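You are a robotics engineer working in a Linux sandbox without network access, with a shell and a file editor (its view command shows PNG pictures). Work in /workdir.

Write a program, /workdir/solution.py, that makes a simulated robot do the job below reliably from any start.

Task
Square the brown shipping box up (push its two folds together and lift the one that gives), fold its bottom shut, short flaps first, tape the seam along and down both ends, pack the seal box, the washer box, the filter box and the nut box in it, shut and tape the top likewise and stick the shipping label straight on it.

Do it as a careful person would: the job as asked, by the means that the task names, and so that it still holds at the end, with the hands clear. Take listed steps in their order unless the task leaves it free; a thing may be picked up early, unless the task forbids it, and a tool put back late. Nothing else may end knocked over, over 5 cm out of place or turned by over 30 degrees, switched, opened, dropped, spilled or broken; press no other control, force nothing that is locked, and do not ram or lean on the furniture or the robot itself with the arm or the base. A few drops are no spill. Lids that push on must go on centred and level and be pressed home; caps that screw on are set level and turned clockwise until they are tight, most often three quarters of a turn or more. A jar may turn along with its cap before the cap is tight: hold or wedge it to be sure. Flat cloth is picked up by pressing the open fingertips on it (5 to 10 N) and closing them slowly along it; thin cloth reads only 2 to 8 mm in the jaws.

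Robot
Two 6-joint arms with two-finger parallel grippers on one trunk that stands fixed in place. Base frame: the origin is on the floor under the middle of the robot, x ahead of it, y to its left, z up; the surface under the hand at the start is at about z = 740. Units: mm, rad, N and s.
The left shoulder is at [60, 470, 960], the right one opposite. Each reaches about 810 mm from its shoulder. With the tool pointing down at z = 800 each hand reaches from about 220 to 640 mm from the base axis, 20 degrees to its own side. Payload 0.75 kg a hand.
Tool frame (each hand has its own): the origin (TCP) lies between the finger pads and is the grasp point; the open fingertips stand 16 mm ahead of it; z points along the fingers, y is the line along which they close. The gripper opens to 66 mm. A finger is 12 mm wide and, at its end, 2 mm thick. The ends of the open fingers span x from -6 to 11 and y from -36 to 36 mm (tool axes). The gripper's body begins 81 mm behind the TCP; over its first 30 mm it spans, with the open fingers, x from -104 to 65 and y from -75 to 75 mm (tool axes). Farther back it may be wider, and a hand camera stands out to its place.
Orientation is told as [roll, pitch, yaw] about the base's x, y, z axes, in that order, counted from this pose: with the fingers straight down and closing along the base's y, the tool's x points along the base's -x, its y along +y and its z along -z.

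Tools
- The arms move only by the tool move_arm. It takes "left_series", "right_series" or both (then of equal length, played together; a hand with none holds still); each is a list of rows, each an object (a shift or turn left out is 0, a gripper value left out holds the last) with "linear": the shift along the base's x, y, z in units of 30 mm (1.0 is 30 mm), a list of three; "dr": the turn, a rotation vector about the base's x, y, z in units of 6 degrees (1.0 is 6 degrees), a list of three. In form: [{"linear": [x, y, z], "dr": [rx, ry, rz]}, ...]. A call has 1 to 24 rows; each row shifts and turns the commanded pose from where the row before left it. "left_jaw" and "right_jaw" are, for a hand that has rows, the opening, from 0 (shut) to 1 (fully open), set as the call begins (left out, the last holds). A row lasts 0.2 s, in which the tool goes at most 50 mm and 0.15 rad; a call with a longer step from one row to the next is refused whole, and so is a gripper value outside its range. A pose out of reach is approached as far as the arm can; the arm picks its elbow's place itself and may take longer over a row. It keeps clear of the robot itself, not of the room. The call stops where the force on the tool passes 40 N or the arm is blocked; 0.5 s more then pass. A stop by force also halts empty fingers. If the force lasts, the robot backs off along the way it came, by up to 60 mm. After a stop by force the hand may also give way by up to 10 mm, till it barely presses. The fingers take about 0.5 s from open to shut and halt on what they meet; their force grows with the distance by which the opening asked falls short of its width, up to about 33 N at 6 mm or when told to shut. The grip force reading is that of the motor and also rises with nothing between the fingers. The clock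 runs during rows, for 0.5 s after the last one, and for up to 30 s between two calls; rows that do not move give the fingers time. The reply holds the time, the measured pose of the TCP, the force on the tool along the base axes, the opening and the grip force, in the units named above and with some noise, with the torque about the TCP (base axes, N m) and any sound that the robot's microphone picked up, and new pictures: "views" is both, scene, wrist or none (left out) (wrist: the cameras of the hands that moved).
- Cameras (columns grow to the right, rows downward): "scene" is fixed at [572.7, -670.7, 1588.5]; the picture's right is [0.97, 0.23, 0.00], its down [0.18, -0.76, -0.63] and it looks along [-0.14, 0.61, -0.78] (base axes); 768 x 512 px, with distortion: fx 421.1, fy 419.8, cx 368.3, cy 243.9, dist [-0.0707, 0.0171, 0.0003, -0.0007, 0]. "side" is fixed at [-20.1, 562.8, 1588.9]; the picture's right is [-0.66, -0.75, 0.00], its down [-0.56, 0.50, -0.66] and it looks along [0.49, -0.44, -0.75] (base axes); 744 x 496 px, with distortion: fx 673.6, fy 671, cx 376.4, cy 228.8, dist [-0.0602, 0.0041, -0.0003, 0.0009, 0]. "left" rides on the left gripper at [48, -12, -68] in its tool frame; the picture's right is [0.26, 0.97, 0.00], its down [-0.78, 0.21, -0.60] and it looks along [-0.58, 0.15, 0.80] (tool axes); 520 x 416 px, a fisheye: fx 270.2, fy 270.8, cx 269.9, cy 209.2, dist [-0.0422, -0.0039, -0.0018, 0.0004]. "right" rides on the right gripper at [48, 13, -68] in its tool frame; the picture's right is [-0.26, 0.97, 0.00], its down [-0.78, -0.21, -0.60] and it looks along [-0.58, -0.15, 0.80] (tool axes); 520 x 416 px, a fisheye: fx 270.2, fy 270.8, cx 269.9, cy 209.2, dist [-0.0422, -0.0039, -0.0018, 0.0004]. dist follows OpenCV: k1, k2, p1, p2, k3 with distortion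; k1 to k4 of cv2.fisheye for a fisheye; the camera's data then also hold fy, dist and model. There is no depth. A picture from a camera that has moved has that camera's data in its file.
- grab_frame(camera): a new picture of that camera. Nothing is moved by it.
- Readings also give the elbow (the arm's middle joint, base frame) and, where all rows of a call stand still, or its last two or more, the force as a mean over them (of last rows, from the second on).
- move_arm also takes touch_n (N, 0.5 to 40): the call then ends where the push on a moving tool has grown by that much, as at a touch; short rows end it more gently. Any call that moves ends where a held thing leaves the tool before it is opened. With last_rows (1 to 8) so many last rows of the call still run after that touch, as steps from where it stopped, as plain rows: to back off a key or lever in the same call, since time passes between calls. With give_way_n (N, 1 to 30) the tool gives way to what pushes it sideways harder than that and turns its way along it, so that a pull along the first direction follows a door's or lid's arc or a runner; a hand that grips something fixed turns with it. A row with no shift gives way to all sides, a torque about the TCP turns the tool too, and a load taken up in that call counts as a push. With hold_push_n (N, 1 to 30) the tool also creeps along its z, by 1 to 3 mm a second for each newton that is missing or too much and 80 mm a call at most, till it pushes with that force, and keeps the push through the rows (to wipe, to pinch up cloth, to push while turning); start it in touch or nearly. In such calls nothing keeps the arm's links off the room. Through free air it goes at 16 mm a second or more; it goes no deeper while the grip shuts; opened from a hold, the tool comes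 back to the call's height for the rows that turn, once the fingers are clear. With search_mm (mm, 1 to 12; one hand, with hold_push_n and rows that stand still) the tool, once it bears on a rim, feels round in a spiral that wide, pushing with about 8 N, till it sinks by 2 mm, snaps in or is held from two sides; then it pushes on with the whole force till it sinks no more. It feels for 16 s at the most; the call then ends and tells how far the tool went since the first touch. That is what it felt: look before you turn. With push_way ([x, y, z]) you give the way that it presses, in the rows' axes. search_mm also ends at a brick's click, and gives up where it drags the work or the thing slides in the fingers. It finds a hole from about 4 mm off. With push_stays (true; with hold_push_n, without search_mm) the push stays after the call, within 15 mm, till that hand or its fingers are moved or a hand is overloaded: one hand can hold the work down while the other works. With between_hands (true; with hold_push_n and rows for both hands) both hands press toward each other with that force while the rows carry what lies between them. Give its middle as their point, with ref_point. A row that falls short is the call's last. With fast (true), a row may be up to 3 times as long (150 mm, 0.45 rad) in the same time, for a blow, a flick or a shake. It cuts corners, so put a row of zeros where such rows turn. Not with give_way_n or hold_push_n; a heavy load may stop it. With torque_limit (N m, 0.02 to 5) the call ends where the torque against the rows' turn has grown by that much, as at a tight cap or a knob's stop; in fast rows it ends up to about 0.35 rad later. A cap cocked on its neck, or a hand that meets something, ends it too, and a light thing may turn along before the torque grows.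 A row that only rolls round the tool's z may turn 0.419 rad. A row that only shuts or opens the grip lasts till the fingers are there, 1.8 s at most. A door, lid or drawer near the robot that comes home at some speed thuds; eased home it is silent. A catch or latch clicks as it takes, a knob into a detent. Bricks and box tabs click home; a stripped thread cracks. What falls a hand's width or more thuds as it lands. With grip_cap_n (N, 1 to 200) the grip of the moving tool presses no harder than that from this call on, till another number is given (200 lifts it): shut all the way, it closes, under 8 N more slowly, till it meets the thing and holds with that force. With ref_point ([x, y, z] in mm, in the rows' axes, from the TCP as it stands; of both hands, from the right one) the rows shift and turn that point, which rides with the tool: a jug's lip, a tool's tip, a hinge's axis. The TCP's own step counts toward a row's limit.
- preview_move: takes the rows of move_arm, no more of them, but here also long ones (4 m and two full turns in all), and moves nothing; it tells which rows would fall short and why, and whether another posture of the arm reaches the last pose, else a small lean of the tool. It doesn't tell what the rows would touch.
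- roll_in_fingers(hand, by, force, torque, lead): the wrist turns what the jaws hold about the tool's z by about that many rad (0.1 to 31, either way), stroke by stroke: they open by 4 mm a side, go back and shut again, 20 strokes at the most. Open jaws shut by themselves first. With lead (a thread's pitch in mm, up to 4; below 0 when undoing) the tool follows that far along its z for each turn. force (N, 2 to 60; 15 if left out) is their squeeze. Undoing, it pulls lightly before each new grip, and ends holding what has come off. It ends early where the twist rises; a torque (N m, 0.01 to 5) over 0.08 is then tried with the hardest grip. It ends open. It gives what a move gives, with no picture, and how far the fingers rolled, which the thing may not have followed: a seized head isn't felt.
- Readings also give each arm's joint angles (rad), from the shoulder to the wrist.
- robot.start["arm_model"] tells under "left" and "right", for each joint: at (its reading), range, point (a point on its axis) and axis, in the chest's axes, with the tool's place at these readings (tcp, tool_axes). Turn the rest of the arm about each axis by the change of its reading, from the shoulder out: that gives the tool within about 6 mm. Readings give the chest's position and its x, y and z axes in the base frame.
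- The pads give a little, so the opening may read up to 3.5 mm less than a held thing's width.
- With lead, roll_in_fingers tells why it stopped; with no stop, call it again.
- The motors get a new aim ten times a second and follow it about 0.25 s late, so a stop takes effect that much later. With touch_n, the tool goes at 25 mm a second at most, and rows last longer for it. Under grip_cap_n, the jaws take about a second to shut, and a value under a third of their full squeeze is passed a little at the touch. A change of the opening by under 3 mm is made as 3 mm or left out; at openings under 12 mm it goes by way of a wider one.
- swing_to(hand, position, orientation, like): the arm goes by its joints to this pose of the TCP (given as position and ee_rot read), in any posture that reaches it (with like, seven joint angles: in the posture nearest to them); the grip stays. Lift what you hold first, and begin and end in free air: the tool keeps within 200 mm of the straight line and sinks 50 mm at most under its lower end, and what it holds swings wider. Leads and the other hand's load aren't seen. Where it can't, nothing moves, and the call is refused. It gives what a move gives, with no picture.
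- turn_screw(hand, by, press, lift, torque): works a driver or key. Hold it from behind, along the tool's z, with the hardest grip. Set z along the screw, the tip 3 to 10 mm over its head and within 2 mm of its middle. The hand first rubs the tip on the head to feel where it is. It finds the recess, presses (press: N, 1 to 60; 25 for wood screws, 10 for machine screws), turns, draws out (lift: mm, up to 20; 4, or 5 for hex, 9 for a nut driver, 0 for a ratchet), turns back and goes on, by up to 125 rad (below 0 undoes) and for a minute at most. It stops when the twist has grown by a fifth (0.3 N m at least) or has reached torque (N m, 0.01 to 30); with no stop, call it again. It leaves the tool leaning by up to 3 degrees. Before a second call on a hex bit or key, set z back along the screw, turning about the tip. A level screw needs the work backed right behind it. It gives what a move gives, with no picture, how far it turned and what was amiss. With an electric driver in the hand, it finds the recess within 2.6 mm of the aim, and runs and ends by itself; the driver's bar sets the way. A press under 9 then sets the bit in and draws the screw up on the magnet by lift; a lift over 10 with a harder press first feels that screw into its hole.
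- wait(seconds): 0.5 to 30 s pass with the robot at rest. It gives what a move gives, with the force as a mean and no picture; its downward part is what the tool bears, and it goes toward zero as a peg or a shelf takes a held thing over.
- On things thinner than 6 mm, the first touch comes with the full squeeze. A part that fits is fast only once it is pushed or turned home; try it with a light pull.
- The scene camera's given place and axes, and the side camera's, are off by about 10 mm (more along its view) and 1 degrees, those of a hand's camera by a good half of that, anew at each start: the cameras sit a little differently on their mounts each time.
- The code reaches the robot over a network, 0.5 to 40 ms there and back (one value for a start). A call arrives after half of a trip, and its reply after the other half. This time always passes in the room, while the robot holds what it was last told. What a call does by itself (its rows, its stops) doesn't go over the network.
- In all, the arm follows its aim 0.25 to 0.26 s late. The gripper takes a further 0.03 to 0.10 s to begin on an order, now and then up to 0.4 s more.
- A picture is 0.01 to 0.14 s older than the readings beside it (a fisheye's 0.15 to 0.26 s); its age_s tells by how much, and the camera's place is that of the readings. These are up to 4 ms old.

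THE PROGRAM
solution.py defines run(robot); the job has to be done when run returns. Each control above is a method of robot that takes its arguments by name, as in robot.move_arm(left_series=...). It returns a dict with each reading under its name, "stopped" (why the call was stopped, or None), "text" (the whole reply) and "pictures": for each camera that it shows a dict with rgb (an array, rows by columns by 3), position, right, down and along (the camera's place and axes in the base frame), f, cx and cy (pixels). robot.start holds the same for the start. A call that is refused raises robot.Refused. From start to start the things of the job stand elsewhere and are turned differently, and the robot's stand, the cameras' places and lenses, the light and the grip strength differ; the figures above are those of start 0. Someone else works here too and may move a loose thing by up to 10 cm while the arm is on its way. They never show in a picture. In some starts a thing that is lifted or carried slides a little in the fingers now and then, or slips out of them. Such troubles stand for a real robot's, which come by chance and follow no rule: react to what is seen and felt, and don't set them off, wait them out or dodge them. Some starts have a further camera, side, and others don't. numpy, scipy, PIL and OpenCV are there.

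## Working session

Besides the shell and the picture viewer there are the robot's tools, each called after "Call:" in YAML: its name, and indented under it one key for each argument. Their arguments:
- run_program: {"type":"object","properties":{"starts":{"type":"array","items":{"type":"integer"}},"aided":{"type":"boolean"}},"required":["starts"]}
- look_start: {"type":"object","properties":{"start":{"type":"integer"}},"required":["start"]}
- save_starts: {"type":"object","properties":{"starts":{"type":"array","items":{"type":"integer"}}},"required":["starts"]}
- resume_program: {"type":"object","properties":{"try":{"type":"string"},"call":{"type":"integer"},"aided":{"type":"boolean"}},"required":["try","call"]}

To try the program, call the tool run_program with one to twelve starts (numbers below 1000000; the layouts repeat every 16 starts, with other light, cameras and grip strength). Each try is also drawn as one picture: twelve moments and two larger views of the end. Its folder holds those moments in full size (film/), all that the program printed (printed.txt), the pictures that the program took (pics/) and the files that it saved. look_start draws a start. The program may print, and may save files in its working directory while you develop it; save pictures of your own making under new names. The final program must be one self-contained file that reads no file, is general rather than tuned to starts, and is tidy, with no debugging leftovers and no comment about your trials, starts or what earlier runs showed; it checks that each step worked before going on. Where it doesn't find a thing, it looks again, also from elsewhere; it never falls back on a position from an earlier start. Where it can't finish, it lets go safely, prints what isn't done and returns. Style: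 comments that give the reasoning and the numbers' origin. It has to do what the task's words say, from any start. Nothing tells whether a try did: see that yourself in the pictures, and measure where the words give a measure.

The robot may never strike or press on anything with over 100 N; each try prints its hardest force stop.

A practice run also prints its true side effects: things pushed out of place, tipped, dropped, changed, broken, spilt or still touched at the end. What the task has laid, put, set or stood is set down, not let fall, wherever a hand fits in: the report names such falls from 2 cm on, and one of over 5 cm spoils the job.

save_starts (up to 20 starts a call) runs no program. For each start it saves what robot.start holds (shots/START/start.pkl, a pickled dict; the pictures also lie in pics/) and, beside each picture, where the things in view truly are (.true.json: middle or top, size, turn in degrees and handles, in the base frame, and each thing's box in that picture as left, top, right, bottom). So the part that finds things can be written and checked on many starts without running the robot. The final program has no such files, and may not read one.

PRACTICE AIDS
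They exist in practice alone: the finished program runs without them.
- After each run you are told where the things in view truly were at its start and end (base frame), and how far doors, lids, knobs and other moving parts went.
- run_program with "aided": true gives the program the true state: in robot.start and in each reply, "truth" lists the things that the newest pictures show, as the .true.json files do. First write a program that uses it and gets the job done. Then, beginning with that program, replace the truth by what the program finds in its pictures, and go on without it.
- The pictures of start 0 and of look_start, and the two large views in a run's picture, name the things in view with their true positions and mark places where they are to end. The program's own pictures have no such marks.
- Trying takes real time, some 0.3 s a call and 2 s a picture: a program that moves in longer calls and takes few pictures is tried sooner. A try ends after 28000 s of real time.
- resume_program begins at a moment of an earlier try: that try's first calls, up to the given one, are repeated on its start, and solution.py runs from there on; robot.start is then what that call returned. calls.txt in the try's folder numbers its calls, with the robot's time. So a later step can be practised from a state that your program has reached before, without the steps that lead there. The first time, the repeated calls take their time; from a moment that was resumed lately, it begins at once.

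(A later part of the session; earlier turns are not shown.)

```bash
cd /workdir && cat solution.py; ls runs | tail -8; cat src/head.txt src/geo.py src/motion.py src/main.py src/boxwork.py
```

```text
import sys
sys.path.insert(0,'/workdir')
from dev2 import *
def run(robot):
    drive(robot)
085_start110
085_start111
086_start19
087_start19
088_start19
089_start19
090_start19
091_start19
"""Squares up, shuts, tapes, packs and labels a shipping box with two soft arms and their hand cameras."""
from contextlib import suppress

import cv2
import numpy as np
from scipy.optimize import least_squares
from scipy.spatial.transform import Rotation
import numpy as np
import cv2
from scipy.spatial.transform import Rotation

X, Y, Z = np.eye(3)
TOOL_DOWN = np.diag([-1.0, 1.0, -1.0])


def vec(*values):
    return np.array(values, float)


def unit(v):
    v = np.asarray(v, float)
    return v / np.linalg.norm(v)


def turn(axis, degrees):
    return Rotation.from_rotvec(unit(axis) * np.radians(degrees)).as_matrix()


def rotvec(R):
    return Rotation.from_matrix(R).as_rotvec()


def from_rotvec(v):
    return Rotation.from_rotvec(v).as_matrix()


def tool_axes(z, y):
    """Tool orientation whose fingers point along z and close as nearly along y as they can."""
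    z = unit(z)
    y = unit(np.asarray(y, float) - z * (np.asarray(y, float) @ z))
    return np.column_stack([np.cross(y, z), y, z])


def heading(azimuth, dip=0.0):
    """Unit vector at an azimuth from x and a dip below the horizontal, in degrees."""
    a, d = np.radians(azimuth), np.radians(dip)
    return vec(np.cos(a) * np.cos(d), np.sin(a) * np.cos(d), -np.sin(d))


class Pose:
    def __init__(self, p=(0, 0, 0), R=None):
        self.p = np.array(p, float)
        self.R = np.eye(3) if R is None else np.array(R, float)

    def __matmul__(self, other):
        if isinstance(other, Pose):
            return Pose(self.R @ other.p + self.p, self.R @ other.R)
        return np.asarray(other, float) @ self.R.T + self.p

    def inv(self):
        return Pose(-self.R.T @ self.p, self.R.T)

    def shifted(self, d):
        return Pose(self.p + d, self.R)

    def turned(self, R, about):
        return Pose(about + R @ (self.p - about), R @ self.R)

    def towards(self, other, s):
        return Pose(self.p + s * (other.p - self.p), from_rotvec(s * rotvec(other.R @ self.R.T)) @ self.R)


class Camera:
    def __init__(self, pic):
        self.rgb = pic.get('rgb')
        R = np.column_stack([pic['right'], pic['down'], pic['along']]).astype(float)
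        self.pose = Pose(pic['position'], Rotation.from_matrix(R).as_matrix())
        self.f = vec(pic['f'], pic.get('fy', pic['f']))
        self.c = vec(pic['cx'], pic['cy'])
        self.k = np.array(pic.get('dist', [0] * 5), float)
        self.fisheye = pic.get('model') == 'fisheye'

    def project(self, points, pose=None):
        pose = pose or self.pose
        q = (np.asarray(points, float) - pose.p) @ pose.R
        k = self.k
        if self.fisheye:
            r = np.hypot(q[..., 0], q[..., 1]) + 1e-9
            t = np.minimum(np.arctan2(r, q[..., 2]), 1.6)
            t2 = t * t
            d = q[..., :2] * (t * (1 + t2 * (k[0] + t2 * (k[1] + t2 * (k[2] + t2 * k[3])))) / r)[..., None]
        else:
            n = np.clip(q[..., :2] / np.maximum(q[..., 2:], 1e-3), -1.6, 1.6)
            x, y = n[..., 0], n[..., 1]
            r2 = x * x + y * y
            g = 1 + r2 * (k[0] + r2 * (k[1] + r2 * k[4]))
            d = np.stack([x * g + 2 * k[2] * x * y + k[3] * (r2 + 2 * x * x),
                          y * g + k[2] * (r2 + 2 * y * y) + 2 * k[3] * x * y], -1)
        return d * self.f + self.c

    def rays(self, pixels, pose=None):
        px = np.asarray(pixels, float).reshape(-1, 1, 2)
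        K = np.array([[self.f[0], 0, self.c[0]], [0, self.f[1], self.c[1]], [0, 0, 1]])
        n = (cv2.fisheye.undistortPoints(px, K, self.k[:4]) if self.fisheye
             else cv2.undistortPoints(px, K, self.k)).reshape(-1, 2)
        d = np.column_stack([n, np.ones(len(n))]) @ (pose or self.pose).R.T
        return d / np.linalg.norm(d, axis=1, keepdims=True)

    def on_level(self, pixels, z):
        d = self.rays(pixels)
        return self.pose.p + d * ((z - self.pose.p[2]) / d[:, 2])[:, None]

    def resample(self, points):
        uv = self.project(points).astype(np.float32)
        return cv2.remap(self.rgb, uv[..., 0], uv[..., 1], cv2.INTER_LINEAR)


UPPER_ARM, ELBOW_KINK, FOREARM, HAND = 305.94, np.arctan2(60, 300), 300.0, 199.7
SHOULDER = {'left': vec(60, 470, 960), 'right': vec(60, -470, 960)}
SIDE = {'left': 1.0, 'right': -1.0}


def joints_for(hand, pose, bent=1):
    """The six joint angles of a pose (elbow up, wrist bent down for 1, up for -1), and the reach to spare."""
    w = pose.p - HAND * pose.R[:, 2] - SHOULDER[hand]
    az = np.arctan2(w[1], w[0])
    r, d = np.hypot(w[0], w[1]), np.linalg.norm(w)
    bend = np.arccos(np.clip((d * d - UPPER_ARM ** 2 - FOREARM ** 2) / (2 * UPPER_ARM * FOREARM), -1, 1))
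    upper = np.arctan2(r, w[2]) - np.arctan2(FOREARM * np.sin(bend), UPPER_ARM + FOREARM * np.cos(bend))
    M = (from_rotvec(Z * az) @ from_rotvec(Y * (upper + bend))).T @ pose.R
    s = -SIDE[hand]
    q = vec(s * az, upper - ELBOW_KINK, bend + ELBOW_KINK, s * np.arctan2(bent * M[1, 2], bent * M[0, 2]),
            bent * np.arccos(np.clip(M[2, 2], -1, 1)), s * np.arctan2(bent * M[2, 1], -bent * M[2, 0]))
    return q, UPPER_ARM + FOREARM - d


def wrap(a):
    return (a + np.pi) % (2 * np.pi) - np.pi


def forward(hand, q):
    """Tool pose of six joint angles, with the joints' axes and a point on each."""
    s = -SIDE[hand]
    R1 = from_rotvec(Z * s * q[0])
    elbow = SHOULDER[hand] + R1 @ from_rotvec(Y * (q[1] + ELBOW_KINK)) @ (Z * UPPER_ARM)
    R3 = R1 @ from_rotvec(Y * (q[1] + q[2]))
    wrist = elbow + R3[:, 2] * FOREARM
    R4 = R3 @ from_rotvec(Z * s * q[3])
    R = R4 @ from_rotvec(Y * q[4]) @ from_rotvec(Z * s * q[5])
    axes = np.array([Z * s, R1[:, 1], R1[:, 1], R3[:, 2] * s, R4[:, 1], R[:, 2] * s])
    points = np.array([SHOULDER[hand], SHOULDER[hand], elbow, wrist, wrist, wrist])
    return Pose(wrist + HAND * R[:, 2], R), axes, points


def jacobian(hand, q):
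    """Columns: the TCP's shift (m) and turn (rad) for each joint."""
    pose, axes, points = forward(hand, q)
    return np.vstack([np.cross(axes, pose.p - points).T / 1000, axes.T])


JOINT_LOW, JOINT_HIGH = vec(-3.05, -1.815, 0.035, -3.05, -1.83, -3.05), vec(3.05, 1.222, 3.107, 3.05, 2.2, 3.05)
from contextlib import suppress
from shapes import *

HANDS = ('left', 'right')
# How far each joint trails its command through friction (rad).
PLAY = vec(0.004, 0.010, 0.010, 0.003, 0.004, 0.003)
# The joints' stiffness (N m/rad), from how far each gives under a known load.
STIFFNESS = vec(80, 175, 220, 35, 150, 10)
TIP = vec(2, 0, 16)
# Where each hand's camera is meant to sit, from the robot's description.
MOUNT = {hand: Pose([47.6, -12.5 * s, -68.5], Rotation.from_matrix(np.column_stack(
    [[0.255 * s, 0.967, 0], [-0.776, 0.205 * s, -0.596], [-0.577, 0.151 * s, 0.803]])).as_matrix())
    for hand, s in SIDE.items()}


def capped(v, limit):
    return v * min(1.0, limit / (np.linalg.norm(v) + 1e-9))


def tip_pose(point, R, local=(3, 0, 16)):
    return Pose(np.asarray(point, float) - R @ vec(*local), R)


def nudged(hand, pose, q, change):
    """The pose after a small change of the joint angles q."""
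    shift = jacobian(hand, q) @ change
    return Pose(pose.p + 1000 * shift[:3], from_rotvec(shift[3:]) @ pose.R)


class Snag(Exception):
    """A move that was stopped by a force or a lost grip, or that did not have its effect."""


class Rig:
    def __init__(self, robot):
        self.robot = robot
        self.reply = robot.start
        self.offsets = {h: np.zeros(6) for h in HANDS}
        self.mount = dict(MOUNT)
        self.slack = (10.0, 3.0)
        self.cast = {h: np.zeros(2) for h in HANDS}
        self.aim = {h: self.pose(h) for h in HANDS}
        self.lead = {h: np.zeros(6) for h in HANDS}
        self.views = []

    def pose(self, hand):
        R = Rotation.from_euler('xyz', self.reply[hand + '_ee_rot']).as_matrix() @ TOOL_DOWN
        return nudged(hand, Pose(self.reply[hand + '_position'], R), self.joints(hand), self.offsets[hand])

    def force(self, hand):
        return vec(*self.reply[hand + '_force'])

    def width(self, hand):
        return self.reply[hand + '_gripper_width']

    def joints(self, hand):
        return np.delete(self.reply[hand + '_joint angles'], 2)

    def solve(self, hand, pose):
        return joints_for(hand, pose, np.sign(self.joints(hand)[4]))[0]

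    def loaded(self, hand, pose, *loads):
        """What to command for the soft arm to stand at `pose` while it exerts (force, point of the tool) pairs."""
        q = self.solve(hand, pose)
        at, axes, points = forward(hand, q)
        torque = sum(np.cross(axes, at @ point - points) @ force / 1000 for force, point in loads)
        bent = forward(hand, q + torque / STIFFNESS)[0]
        return Pose(pose.p + bent.p - at.p, bent.R)

    def anchor(self, *hands):
        for hand in hands:
            self.aim[hand] = self.pose(hand)

    def _rows(self, hand, path):
        def command(pose, q, lead):
            return nudged(hand, pose, q, PLAY * lead - self.offsets[hand])

        q, lead = self.solve(hand, self.aim[hand]), self.lead[hand]
        at, rows = command(self.aim[hand], q, lead), []
        for pose in path:
            q_next = self.solve(hand, pose)
            lead, q = np.clip(lead + wrap(q_next - q) / 0.003, -1, 1), q_next
            to = command(pose, q, lead)
            step, spin = to.p - at.p, rotvec(to.R @ at.R.T)
            step *= min(1, 49.5 / (np.linalg.norm(step) + 1e-9))
            spin *= min(1, 0.149 / (np.linalg.norm(spin) + 1e-9))
            rows.append({'linear': (step / 30).tolist(), 'dr': (np.degrees(spin) / 6).tolist()})
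            at = Pose(at.p + step, from_rotvec(spin) @ at.R)
        self.aim[hand], self.lead[hand] = path[-1], lead
        return rows

    def play(self, paths, jaws=None, **options):
        """Runs lists of poses, one a row, in calls of 24 rows at most."""
        count = max(len(p) for p in paths.values())
        paths = {h: list(p) + [p[-1]] * (count - len(p)) for h, p in paths.items()}
        for first in range(0, count, 24):
            args = dict(options)
            for hand, path in paths.items():
                args[hand + '_series'] = self._rows(hand, path[first:first + 24])
                if jaws and hand in jaws:
                    args[hand + '_jaw'] = float(np.clip(jaws[hand] / 66, 0, 1))
            self.reply = self.robot.move_arm(**args)
            if self.reply['stopped']:
                self.lead.update({h: np.zeros(6) for h in paths})
                self.anchor(*paths)
                raise Snag(self.reply['stopped'])
            short = [h for h in paths if any(key.startswith(h + ' hand') and 'reach' in key for key in self.reply)]
            self.anchor(*short)

    def move(self, left=None, right=None, step=30.0, jaws=None, rest=0, **options):
        """Straight moves through the given poses (one or a list a hand), both hands in step."""
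        ways = {h: ([w] if isinstance(w, Pose) else list(w)) for h, w in zip(HANDS, (left, right)) if w is not None}
        for h in (jaws or {}):
            ways.setdefault(h, [self.aim[h]])
        paths = {h: [] for h in ways}
        at = {h: self.aim[h] for h in ways}
        for k in range(max(len(w) for w in ways.values())):
            to = {h: w[min(k, len(w) - 1)] for h, w in ways.items()}
            n = max(max(np.linalg.norm(to[h].p - at[h].p) / step,
                        np.linalg.norm(rotvec(to[h].R @ at[h].R.T)) / min(0.12, step / 150)) for h in ways)
            n = max(1, int(np.ceil(n - 1e-6)))
            for h in ways:
                paths[h] += [at[h].towards(to[h], (i + 1) / n) for i in range(n)]
            at = to
        for h in ways:
            paths[h] += [at[h]] * rest
        self.play(paths, jaws, **options)

    def travel(self, left=None, right=None, jaws=None, **options):
        """A move through free air with the joints turning evenly, which keeps the wrists from stretching straight."""
        ways = {h: ([w] if isinstance(w, Pose) else list(w)) for h, w in zip(HANDS, (left, right)) if w is not None}
        paths = {}
        for hand, way in ways.items():
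            q = [self.solve(hand, pose) for pose in [self.aim[hand]] + way]
            path = []
            for a, b in zip(q, q[1:]):
                fine = [forward(hand, a + (b - a) * s)[0] for s in np.linspace(0, 1, 9)]
                need = max(max(np.linalg.norm(v.p - u.p) / 42, np.linalg.norm(rotvec(v.R @ u.R.T)) / 0.13)
                           for u, v in zip(fine, fine[1:]))
                n = max(1, int(np.ceil(max(8 * need, np.abs(b - a).max() / 0.2))))
                path += [forward(hand, a + (b - a) * (i + 1) / n)[0] for i in range(n)]
            paths[hand] = path
        self.play(paths, jaws, **options)

    def rise(self, height, *hands):
        """Straight up, for those of the hands whose fingertips are lower."""
        low = {h: self.aim[h].shifted((height - self.aim[h].p[2]) * Z) for h in hands if self.aim[h].p[2] < height - 5}
        if low:
            with suppress(Snag):
                self.move(**low)

    def reach(self, left=None, right=None, within=2.5, **options):
        """A move through free air, made good from the readings until the hands stand where they should."""
        goals = {h: (w if isinstance(w, Pose) else w[-1]) for h, w in zip(HANDS, (left, right)) if w is not None}
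        self.move(left, right, **options)
        for _ in range(3):
            self.anchor(*goals)
            off = {h: g for h, g in goals.items() if np.linalg.norm(self.pose(h).p - g.p) > within
                   or np.linalg.norm(rotvec(self.pose(h).R @ g.R.T)) > within / 100}
            if not off:
                break
            self.move(**off, step=10)
        self.anchor(*goals)
        if any(np.linalg.norm(self.pose(h).p - g.p) > 15 for h, g in goals.items()):
            raise Snag('a hand does not get to its place')

    def wait(self, seconds):
        self.reply = self.robot.wait(seconds=seconds)

    def look(self, *hands):
        """Pictures from the hands' cameras, once the arms have come to rest."""
        self.wait(0.5)
        views = [View(self.robot.grab_frame(camera=h)['pictures'][h], self.slack, self.cast[h]) for h in hands]
        for hand, view in zip(hands, views):
            view.pose = self.pose(hand) @ self.mount[hand]
        self.views = views
        return views

    def compliance(self, hand, pose, point=TIP):
        """How far (mm) a point of the tool gives for each newton on it."""
        at, axes, points = forward(hand, self.solve(hand, pose))
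        J = np.cross(axes, at @ point - points).T
        return J @ (J / STIFFNESS).T / 1000

    def push(self, paths, forces, limit=18.0, gain=0.6, step=8.0, every=2):
        """Leads the fingertips along paths against a load. The expected forces are fed forward, and what the
        tips still lag behind is turned into more force, up to `limit` newtons."""
        trim = {h: np.zeros(3) for h in paths}
        count = len(next(iter(paths.values())))
        for first in range(0, count, every):
            ways = {}
            for h in paths:
                ways[h] = []
                for pose, force in list(zip(paths[h], forces[h]))[first:first + every]:
                    ways[h].append(self.loaded(h, pose, (capped(force + trim[h], limit), TIP)))
            self.move(**ways, step=step)
            for h in paths:
                k = min(first + every, count) - 1
                lag = paths[h][k] @ TIP - self.pose(h) @ TIP
                # Joint friction takes up about 3 mm, which is no sign of a missing force.
                more = np.linalg.solve(self.compliance(h, paths[h][k]) + np.eye(3), lag)
                trim[h] = capped(forces[h][k] + trim[h] + gain * more, limit) - forces[h][k]
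from labelling import *


class Job:
    """What is known of the things on the table."""

    def __init__(self, rig):
        self.rig = rig
        self.lying = self.box = self.spot = None
        # Where the gun was seen last, and, while it is in use, where it belongs.
        self.gun = self.home = None


STEPS = (('find the box and the tape gun', survey), ('square the box up', square_box), ('stand it bottom up', stand_up),
         ('fold the bottom shut', fold_flaps), ('tape the bottom', tape_seam), ('turn the box over', turn_over),
         ('pack the four small boxes', pack), ('fold the top shut', fold_flaps), ('tape the top', tape_seam),
         ('stick the label on', stick_label))


def clear_hands(job):
    with suppress(Snag, Trouble, job.rig.robot.Refused):
        if job.home:
            stow_gun(job)
    with suppress(Snag, job.rig.robot.Refused):
        withdraw(job.rig, TABLE + 300)
        park(job.rig, *HANDS)


def run(robot):
    job = Job(Rig(robot))
    for k, (_, step) in enumerate(STEPS):
        try:
            step(job)
        except (Snag, Trouble, robot.Refused) as why:
            print('Stopped: %s. Not done: %s.' % (why, '; '.join(words for words, _ in STEPS[k:])))
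            break
    clear_hands(job)
from motion import *


class Trouble(Exception):
    """A step that cannot be finished."""


def hand_axes(azimuth, dip, roll=0.0):
    return tool_axes(heading(azimuth, dip), heading(azimuth + 90)) @ turn(Z, roll)


def azimuth_of(direction):
    return np.degrees(np.arctan2(direction[1], direction[0]))


def level(point, yaw):
    return Pose(point, turn(Z, yaw))


def touching(point, normal, R, width=0.0):
    """Tool pose whose fingertips, `width` apart, just touch the plane through `point` with this outward normal."""
    reach = 6 * abs(R[:, 0] @ normal) + (2 + width / 2) * abs(R[:, 1] @ normal)
    return tip_pose(point + normal * reach, R, (2, 0, 16))


def apart(a, b):
    """Distance (mm) and angle (degrees) between two poses."""
    return np.linalg.norm(a.p - b.p), np.degrees(np.linalg.norm(rotvec(a.R @ b.R.T)))


def park(rig, *hands):
    """Out of the other hand's way, higher than anything on the table."""
    for _ in range(3):
        with suppress(Snag):
            return rig.travel(**{h: Pose([320, 400 * SIDE[h], 1100], hand_axes(-20 * SIDE[h], 75)) for h in hands})


def withdraw(rig, height):
    """After a snag: lets go of any flap, and takes both hands straight up."""
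    rig.anchor(*HANDS)
    for _ in range(3):
        with suppress(Snag):
            rig.move(jaws={h: max(rig.width(h), 20) for h in HANDS}, rest=2, grip_cap_n=200)
            rig.move(**{h: rig.aim[h] @ Pose(-15 * Z) for h in HANDS}, step=10)
            rig.rise(height, *HANDS)
            return
```

```bash
cd /workdir && cat dev2.py; cat build brief ck last
```

```text
from dev import *
from seeing import *
import json,time,traceback
def truth_of(rig): return getattr(rig,'truth',{})
class Spy:
    """passes calls on, keeps the newest truth and counts"""
    def __init__(self,robot): self._r=robot; self.start=robot.start; self.Refused=robot.Refused; self.n=0; self.T={}; self.last=robot.start
    def __getattr__(self,name):
        f=getattr(self._r,name)
        def call(**k):
            r=f(**k); self.n+=1
            if r.get('truth'): self.T.update(things(r)); self.now=things(r)
            if 'left_position' in r: self.last=r
            for l in r.get('text','').split('\n'):
                if l.startswith('heard') and not set(l[7:].split(', '))<={'rip','snap'} or 'slip' in l or 'left the' in l or 'leaves' in l: P('   HEARD',l[:120])
            return r
        return call
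class LRig(Rig):
    nlook=0
    def play(self,paths,jaws=None,**o):
        fr=[f for f in traceback.extract_stack() if '/src/' in f.filename and 'motion' not in f.filename or f.filename.endswith('built.py') and f.name not in dir(Rig)]
        at=(fr[-1].name,fr[-1].lineno) if fr else ''
        try: Rig.play(self,paths,jaws,**o)
        except Snag as e:
            P('   STOP',at,str(e)[:70],{h:f0(np.degrees(self.joints(h))) for h in paths}); raise
        short=[k[:40]+':'+str(v)[:60] for k,v in self.reply.items() if ' hand' in k]
        if short: P('   SHORT',at,short)
    def reach(self,*a,**k):
        try: Rig.reach(self,*a,**k)
        except Snag as e:
            if 'its place' in str(e): P('   SNAG reach',traceback.extract_stack()[-2].name,traceback.extract_stack()[-2].lineno)
            raise
    def gunlog(self,T,G):
        import exp3
        K=exp3.gun_pose(self); I=self.robot.T; side='bottom' if T.p[2]>880 else 'top'
        if K is None or 'front %s flap'%side not in I or 'back %s flap'%side not in I: return
        a,b=vec(*I['front %s flap'%side]['centre']),vec(*I['back %s flap'%side]['centre']); yaw=azimuth_of(b-a); yaw=(yaw+32+45)%90-45-32
        B=level([*(a+b)[:2]/2,919.75 if side=='bottom' else 845.5],yaw); g=K.inv()@self.pose('right')
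        self.track=getattr(self,'track',[])+['%s%s'%(f0(B.inv()@K.p),'S' if 'snap' in self.reply['text'] else '')]
        if len(self.track)>=22: P('   track',''.join(self.track),'dl %.0f w%.1f'%(np.degrees(np.arctan2(-g.R[2,2],g.R[0,2])),self.width('right'))); self.track=[]
    def rolled(self,F):
        I=things(self.reply); b=I.get('brown shipping box')
        k=[k for k in ('front top flap','back top flap') if k in I]
        if not b or not k: return '?'
        w=I.get('back wall') if k[0][0]=='b' else b
        if not w: return '?'
        d=F.R.T@(vec(*I[k[0]]['centre'])-w['centre']); c=F.inv()@vec(*b['centre'])
        if os.environ.get('FILM'): self.robot.grab_frame(camera='scene')
        return 'roll %.0f ctr %s F %s %s'%(np.degrees(np.arctan2(d[0],-d[2])),f0(c),f0(F.R.T@self.force('left')),f0(F.R.T@self.force('right')))
    def packed(self,T):
        I=self.robot.T; b=I['inside']; B=level([*b['top'][:2],T.p[2]],b['yaw']); B=B if B.R[0,0]*T.R[0,0]+B.R[1,0]*T.R[1,0]>0 else B@Pose(R=turn(Z,180))
        P('   in box',' '.join('%s %s y%.0f t%d'%(k[:3],f0(B.inv()@vec(*t['centre'])),(t['yaw']-azimuth_of(B.R[:,0])+45)%180-45,t['tilt']) for k,t in I.items() if k in('seal box','washer box','filter box','nut box','shipping label') and np.linalg.norm(vec(*t['centre'])-T.p)<150))
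    def griplog(self,G):
        import exp3; self.track=[]
        P('   seen grip',f1(G.p),'delta %.1f'%np.degrees(np.arctan2(-G.R[2,2],G.R[0,2])),'twist %.1f'%np.degrees(np.arcsin(G.R[1,2]))); exp3.true_grip(self)
    def look(self,*hands):
        views=Rig.look(self,*hands); os.makedirs('looks',exist_ok=True); LRig.nlook+=1
        pickle.dump(dict(hands=hands,truth=dict(self.robot.T),t=self.reply['t'],tool={h:(self.pose(h).p,self.pose(h).R) for h in HANDS},
            views=[(dict({k:v for k,v in w.pic.items() if k!='rgb'},png=cv2.imencode('.png',w.rgb)[1]),w.pose.p,w.pose.R,self.slack,self.cast[h]) for h,w in zip(hands,views)]),open('looks/%03d.pk'%LRig.nlook,'wb'))
        return views
    def seen(self,what,views,fit):
        P('  see#%d'%LRig.nlook,what,'q%.2f n%d'%(fit.quality,fit.found),f0(fit.x),'|',tstr(self.robot.now if hasattr(self.robot,'now') else {},what))
    def note(self,tag,*more):
        if more: return P(tag,*[f1(m) if isinstance(m,np.ndarray) and m.ndim==1 else ('%.1f'%m if isinstance(m,float) else m) for m in more])
        P(tag,' '.join('%s e%s F%s'%(h[0],f0(self.pose(h).p-self.aim[h].p),f0(self.force(h))) for h in HANDS),tstr(things(self.reply),'box'))
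def tstr(T,what):
    if 'box' in what and not any(n in what for n in ('seal','washer','filter','nut')):
        b=T.get('brown shipping box',{}); w=T.get('left wall',{}).get('now') or (180-T['back wall']['now'] if 'back wall' in T else -1)
        return '%s y%s t%s c%.0f '%(f0(b.get('centre',[])),b.get('yaw'),b.get('tilt'),w)+' '.join('%s=%.0f'%(k[0]+k.split()[1][0],T[k]['now']) for k in sorted(T,key=lambda k:(k.split()+[''])[1]+k) if k.endswith('flap') and abs(T[k]['now'])>1.5)
    for k,t in T.items():
        if 'centre' in t and k.split()[-2:]==what.split()[-2:] or ('label' in what and 'label' in k): return '%s y%s t%s'%(f0(t['centre']),t['yaw'],t['tilt'])
    return ''
def load_look(run,n):
    import glob
    d=pickle.load(open(glob.glob('/workdir/runs/%s/looks/%03d.pk'%(run if '_' in run else run+'*',n))[0],'rb')); views=[]
    for pic,p,R,slack,cast in d['views']:
        w=View(dict(pic,rgb=cv2.imdecode(pic['png'],1)),slack,cast); w.pose=Pose(p,R); views.append(w)
    return views,d
NAMES='survey square_box stand_up fold1 tape1 turn_over pack fold2 tape2 stick_label'.split()
def drive(robot,resume=None,until=None,steps=None):
    """resume: (run folder, step name)"""
    import main
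    spy=Spy(robot); job=main.Job(LRig(spy)); steps=steps or list(zip(NAMES,[s for _,s in main.STEPS])); names=[n for n,_ in steps]
    first=0
    if resume:
        S=pickle.load(open('/workdir/runs/%s/ck_%s.pk'%resume,'rb')); job.__dict__.update(S['job']); job.rig.__dict__.update(S['rig']); first=names.index(resume[1]) if resume[1] in names else 0
    try:
        for name,s in steps[first:]+[('end',main.clear_hands)]:
            job.rig.wait(0.5)
            pickle.dump(dict(t=job.rig.reply['t'],job={k:v for k,v in job.__dict__.items() if k!='rig'},rig={k:v for k,v in job.rig.__dict__.items() if k not in('robot','reply','views')}),open('ck_%s.pk'%name,'wb'))
            P('=== %s t%.0f n%d'%(name,job.rig.reply['t'],spy.n))
            if name==until: break
            s(job)
    except Trouble as e: P('TROUBLE',e)
    except Exception: P(traceback.format_exc()[-900:])
#!/usr/bin/env python3
"""joins src/*.py into one file without the practice logging"""
import re,sys
order='geo vision shapes motion boxwork seeing squaring closing taping turning goods packing labelling main'.split()
head=open('/workdir/src/head.txt').read(); parts=[]
for m in order:
    L=[l for l in open('/workdir/src/%s.py'%m).read().split('\n') if not re.match(r'(from|import) ',l)
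       and not re.search(r'rig\.(note|seen|gunlog|griplog|packed)\(|# dev$',l)]
    parts.append('\n'.join(L).strip('\n'))
out=sys.argv[1] if len(sys.argv)>1 else '/workdir/built.py'
open(out,'w').write(head+'\n\n'+'\n\n\n'.join(parts)+'\n'); compile(open(out).read(),out,'exec'); print(out,len(open(out).readlines()),'lines')
#!/usr/bin/env python3
"""brief RUN: the steps with their times, and whatever went wrong"""
import sys,glob,re,os
runs=sorted(os.listdir('/workdir/runs')); pre=sys.argv[1] if len(sys.argv)>1 else runs[-1].split('_')[0]
for d in sorted(glob.glob('/workdir/runs/%s*'%pre),key=lambda d:int(d.split('start')[1])):
    if not os.path.exists(d+'/log.txt'): continue
    L=open(d+'/log.txt').read().split('\n'); out=[]; line=os.path.basename(d)+':'; last=None; seen={}
    for l in L:
        if l.startswith('==='): line+=' '+l.split()[1]+'@'+l.split()[2][1:]
        elif l.startswith('-- '): line+=' '+{'drag_to_spot':'D','fold_short_flaps':'S','fold_near_flap':'N','fold_far_flap':'F'}.get(l.split()[1],l.split()[1])
        else:
            q=re.search(r'see#\d+ (.*) q([\d.]+)',l)
            bad=any(k in l for k in('STOP','SHORT','HEARD','TROUBLE','Error','File "','SNAG')) or (l.startswith('tape') and '-' in l) or (q and float(q.group(2))<0.7 and 'grip' not in l and not('gun' in l and float(q.group(2))>0.5))
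            key=re.sub(r'see#\d+|q[\d.]+.*|, \d+\).*','',l)[:40]
            if bad: seen[key]=seen.get(key,0)+1
            if bad and (seen[key]<=1 and len(seen)<9 or 'TROUBLE' in l or l.startswith('tape')): out+=[line,'      '+l.strip().replace(' hand out of reach, approached as fa','').replace(' hand out of reach, approached as f','').replace('stopped in row','row')[:int(os.environ.get('W',130))]] if line.strip() else ['      '+l.strip().replace(' hand out of reach, approached as fa','').replace(' hand out of reach, approached as f','').replace('stopped in row','row')[:int(os.environ.get('W',130))]]; line='  '; last=l[:60]
    print('\n'.join(out+[line]))
    e=[l for l in L if 'in box' in l]
    if e: print('   ',e[-1].strip())
#!/usr/bin/env python3
import sys,glob,pickle,re,os
sys.path[:0]=['/workdir','/workdir/src']
for d in sorted(glob.glob('/workdir/runs/%s*'%sys.argv[1])):
    calls=[l for l in open(d+'/calls.txt')]; out=[]
    for f in sorted(glob.glob(d+'/ck_*.pk'),key=os.path.getmtime):
        t=pickle.load(open(f,'rb'))['t']; best=None
        for l in calls:
            m=re.match(r'\s*(\d+)\D+?([\d.]+)',l)
            if m and 'wait' in l and (best is None or abs(float(m.group(2))-t)<best[0]): best=(abs(float(m.group(2))-t),m.group(1))
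        out.append('%s@%s'%(os.path.basename(f)[3:-3],best[1]))
    print(os.path.basename(d),' '.join(out))
#!/bin/bash
# newest run dir(s)
cd /workdir/runs; n=$(ls | tail -1 | cut -d_ -f1); for d in ${n}_*; do echo "== $d  ($(wc -l < $d/calls.txt) calls)"; cat $d/log.txt 2>/dev/null | sed 's/ L \[[^]]*\]//; s/ n [0-9]* res [0-9.]*//; s/-0\.0,/0,/g; s/\b0\.0,/0,/g' | cut -c1-${W:-200} | tail -${1:-200}; done
```

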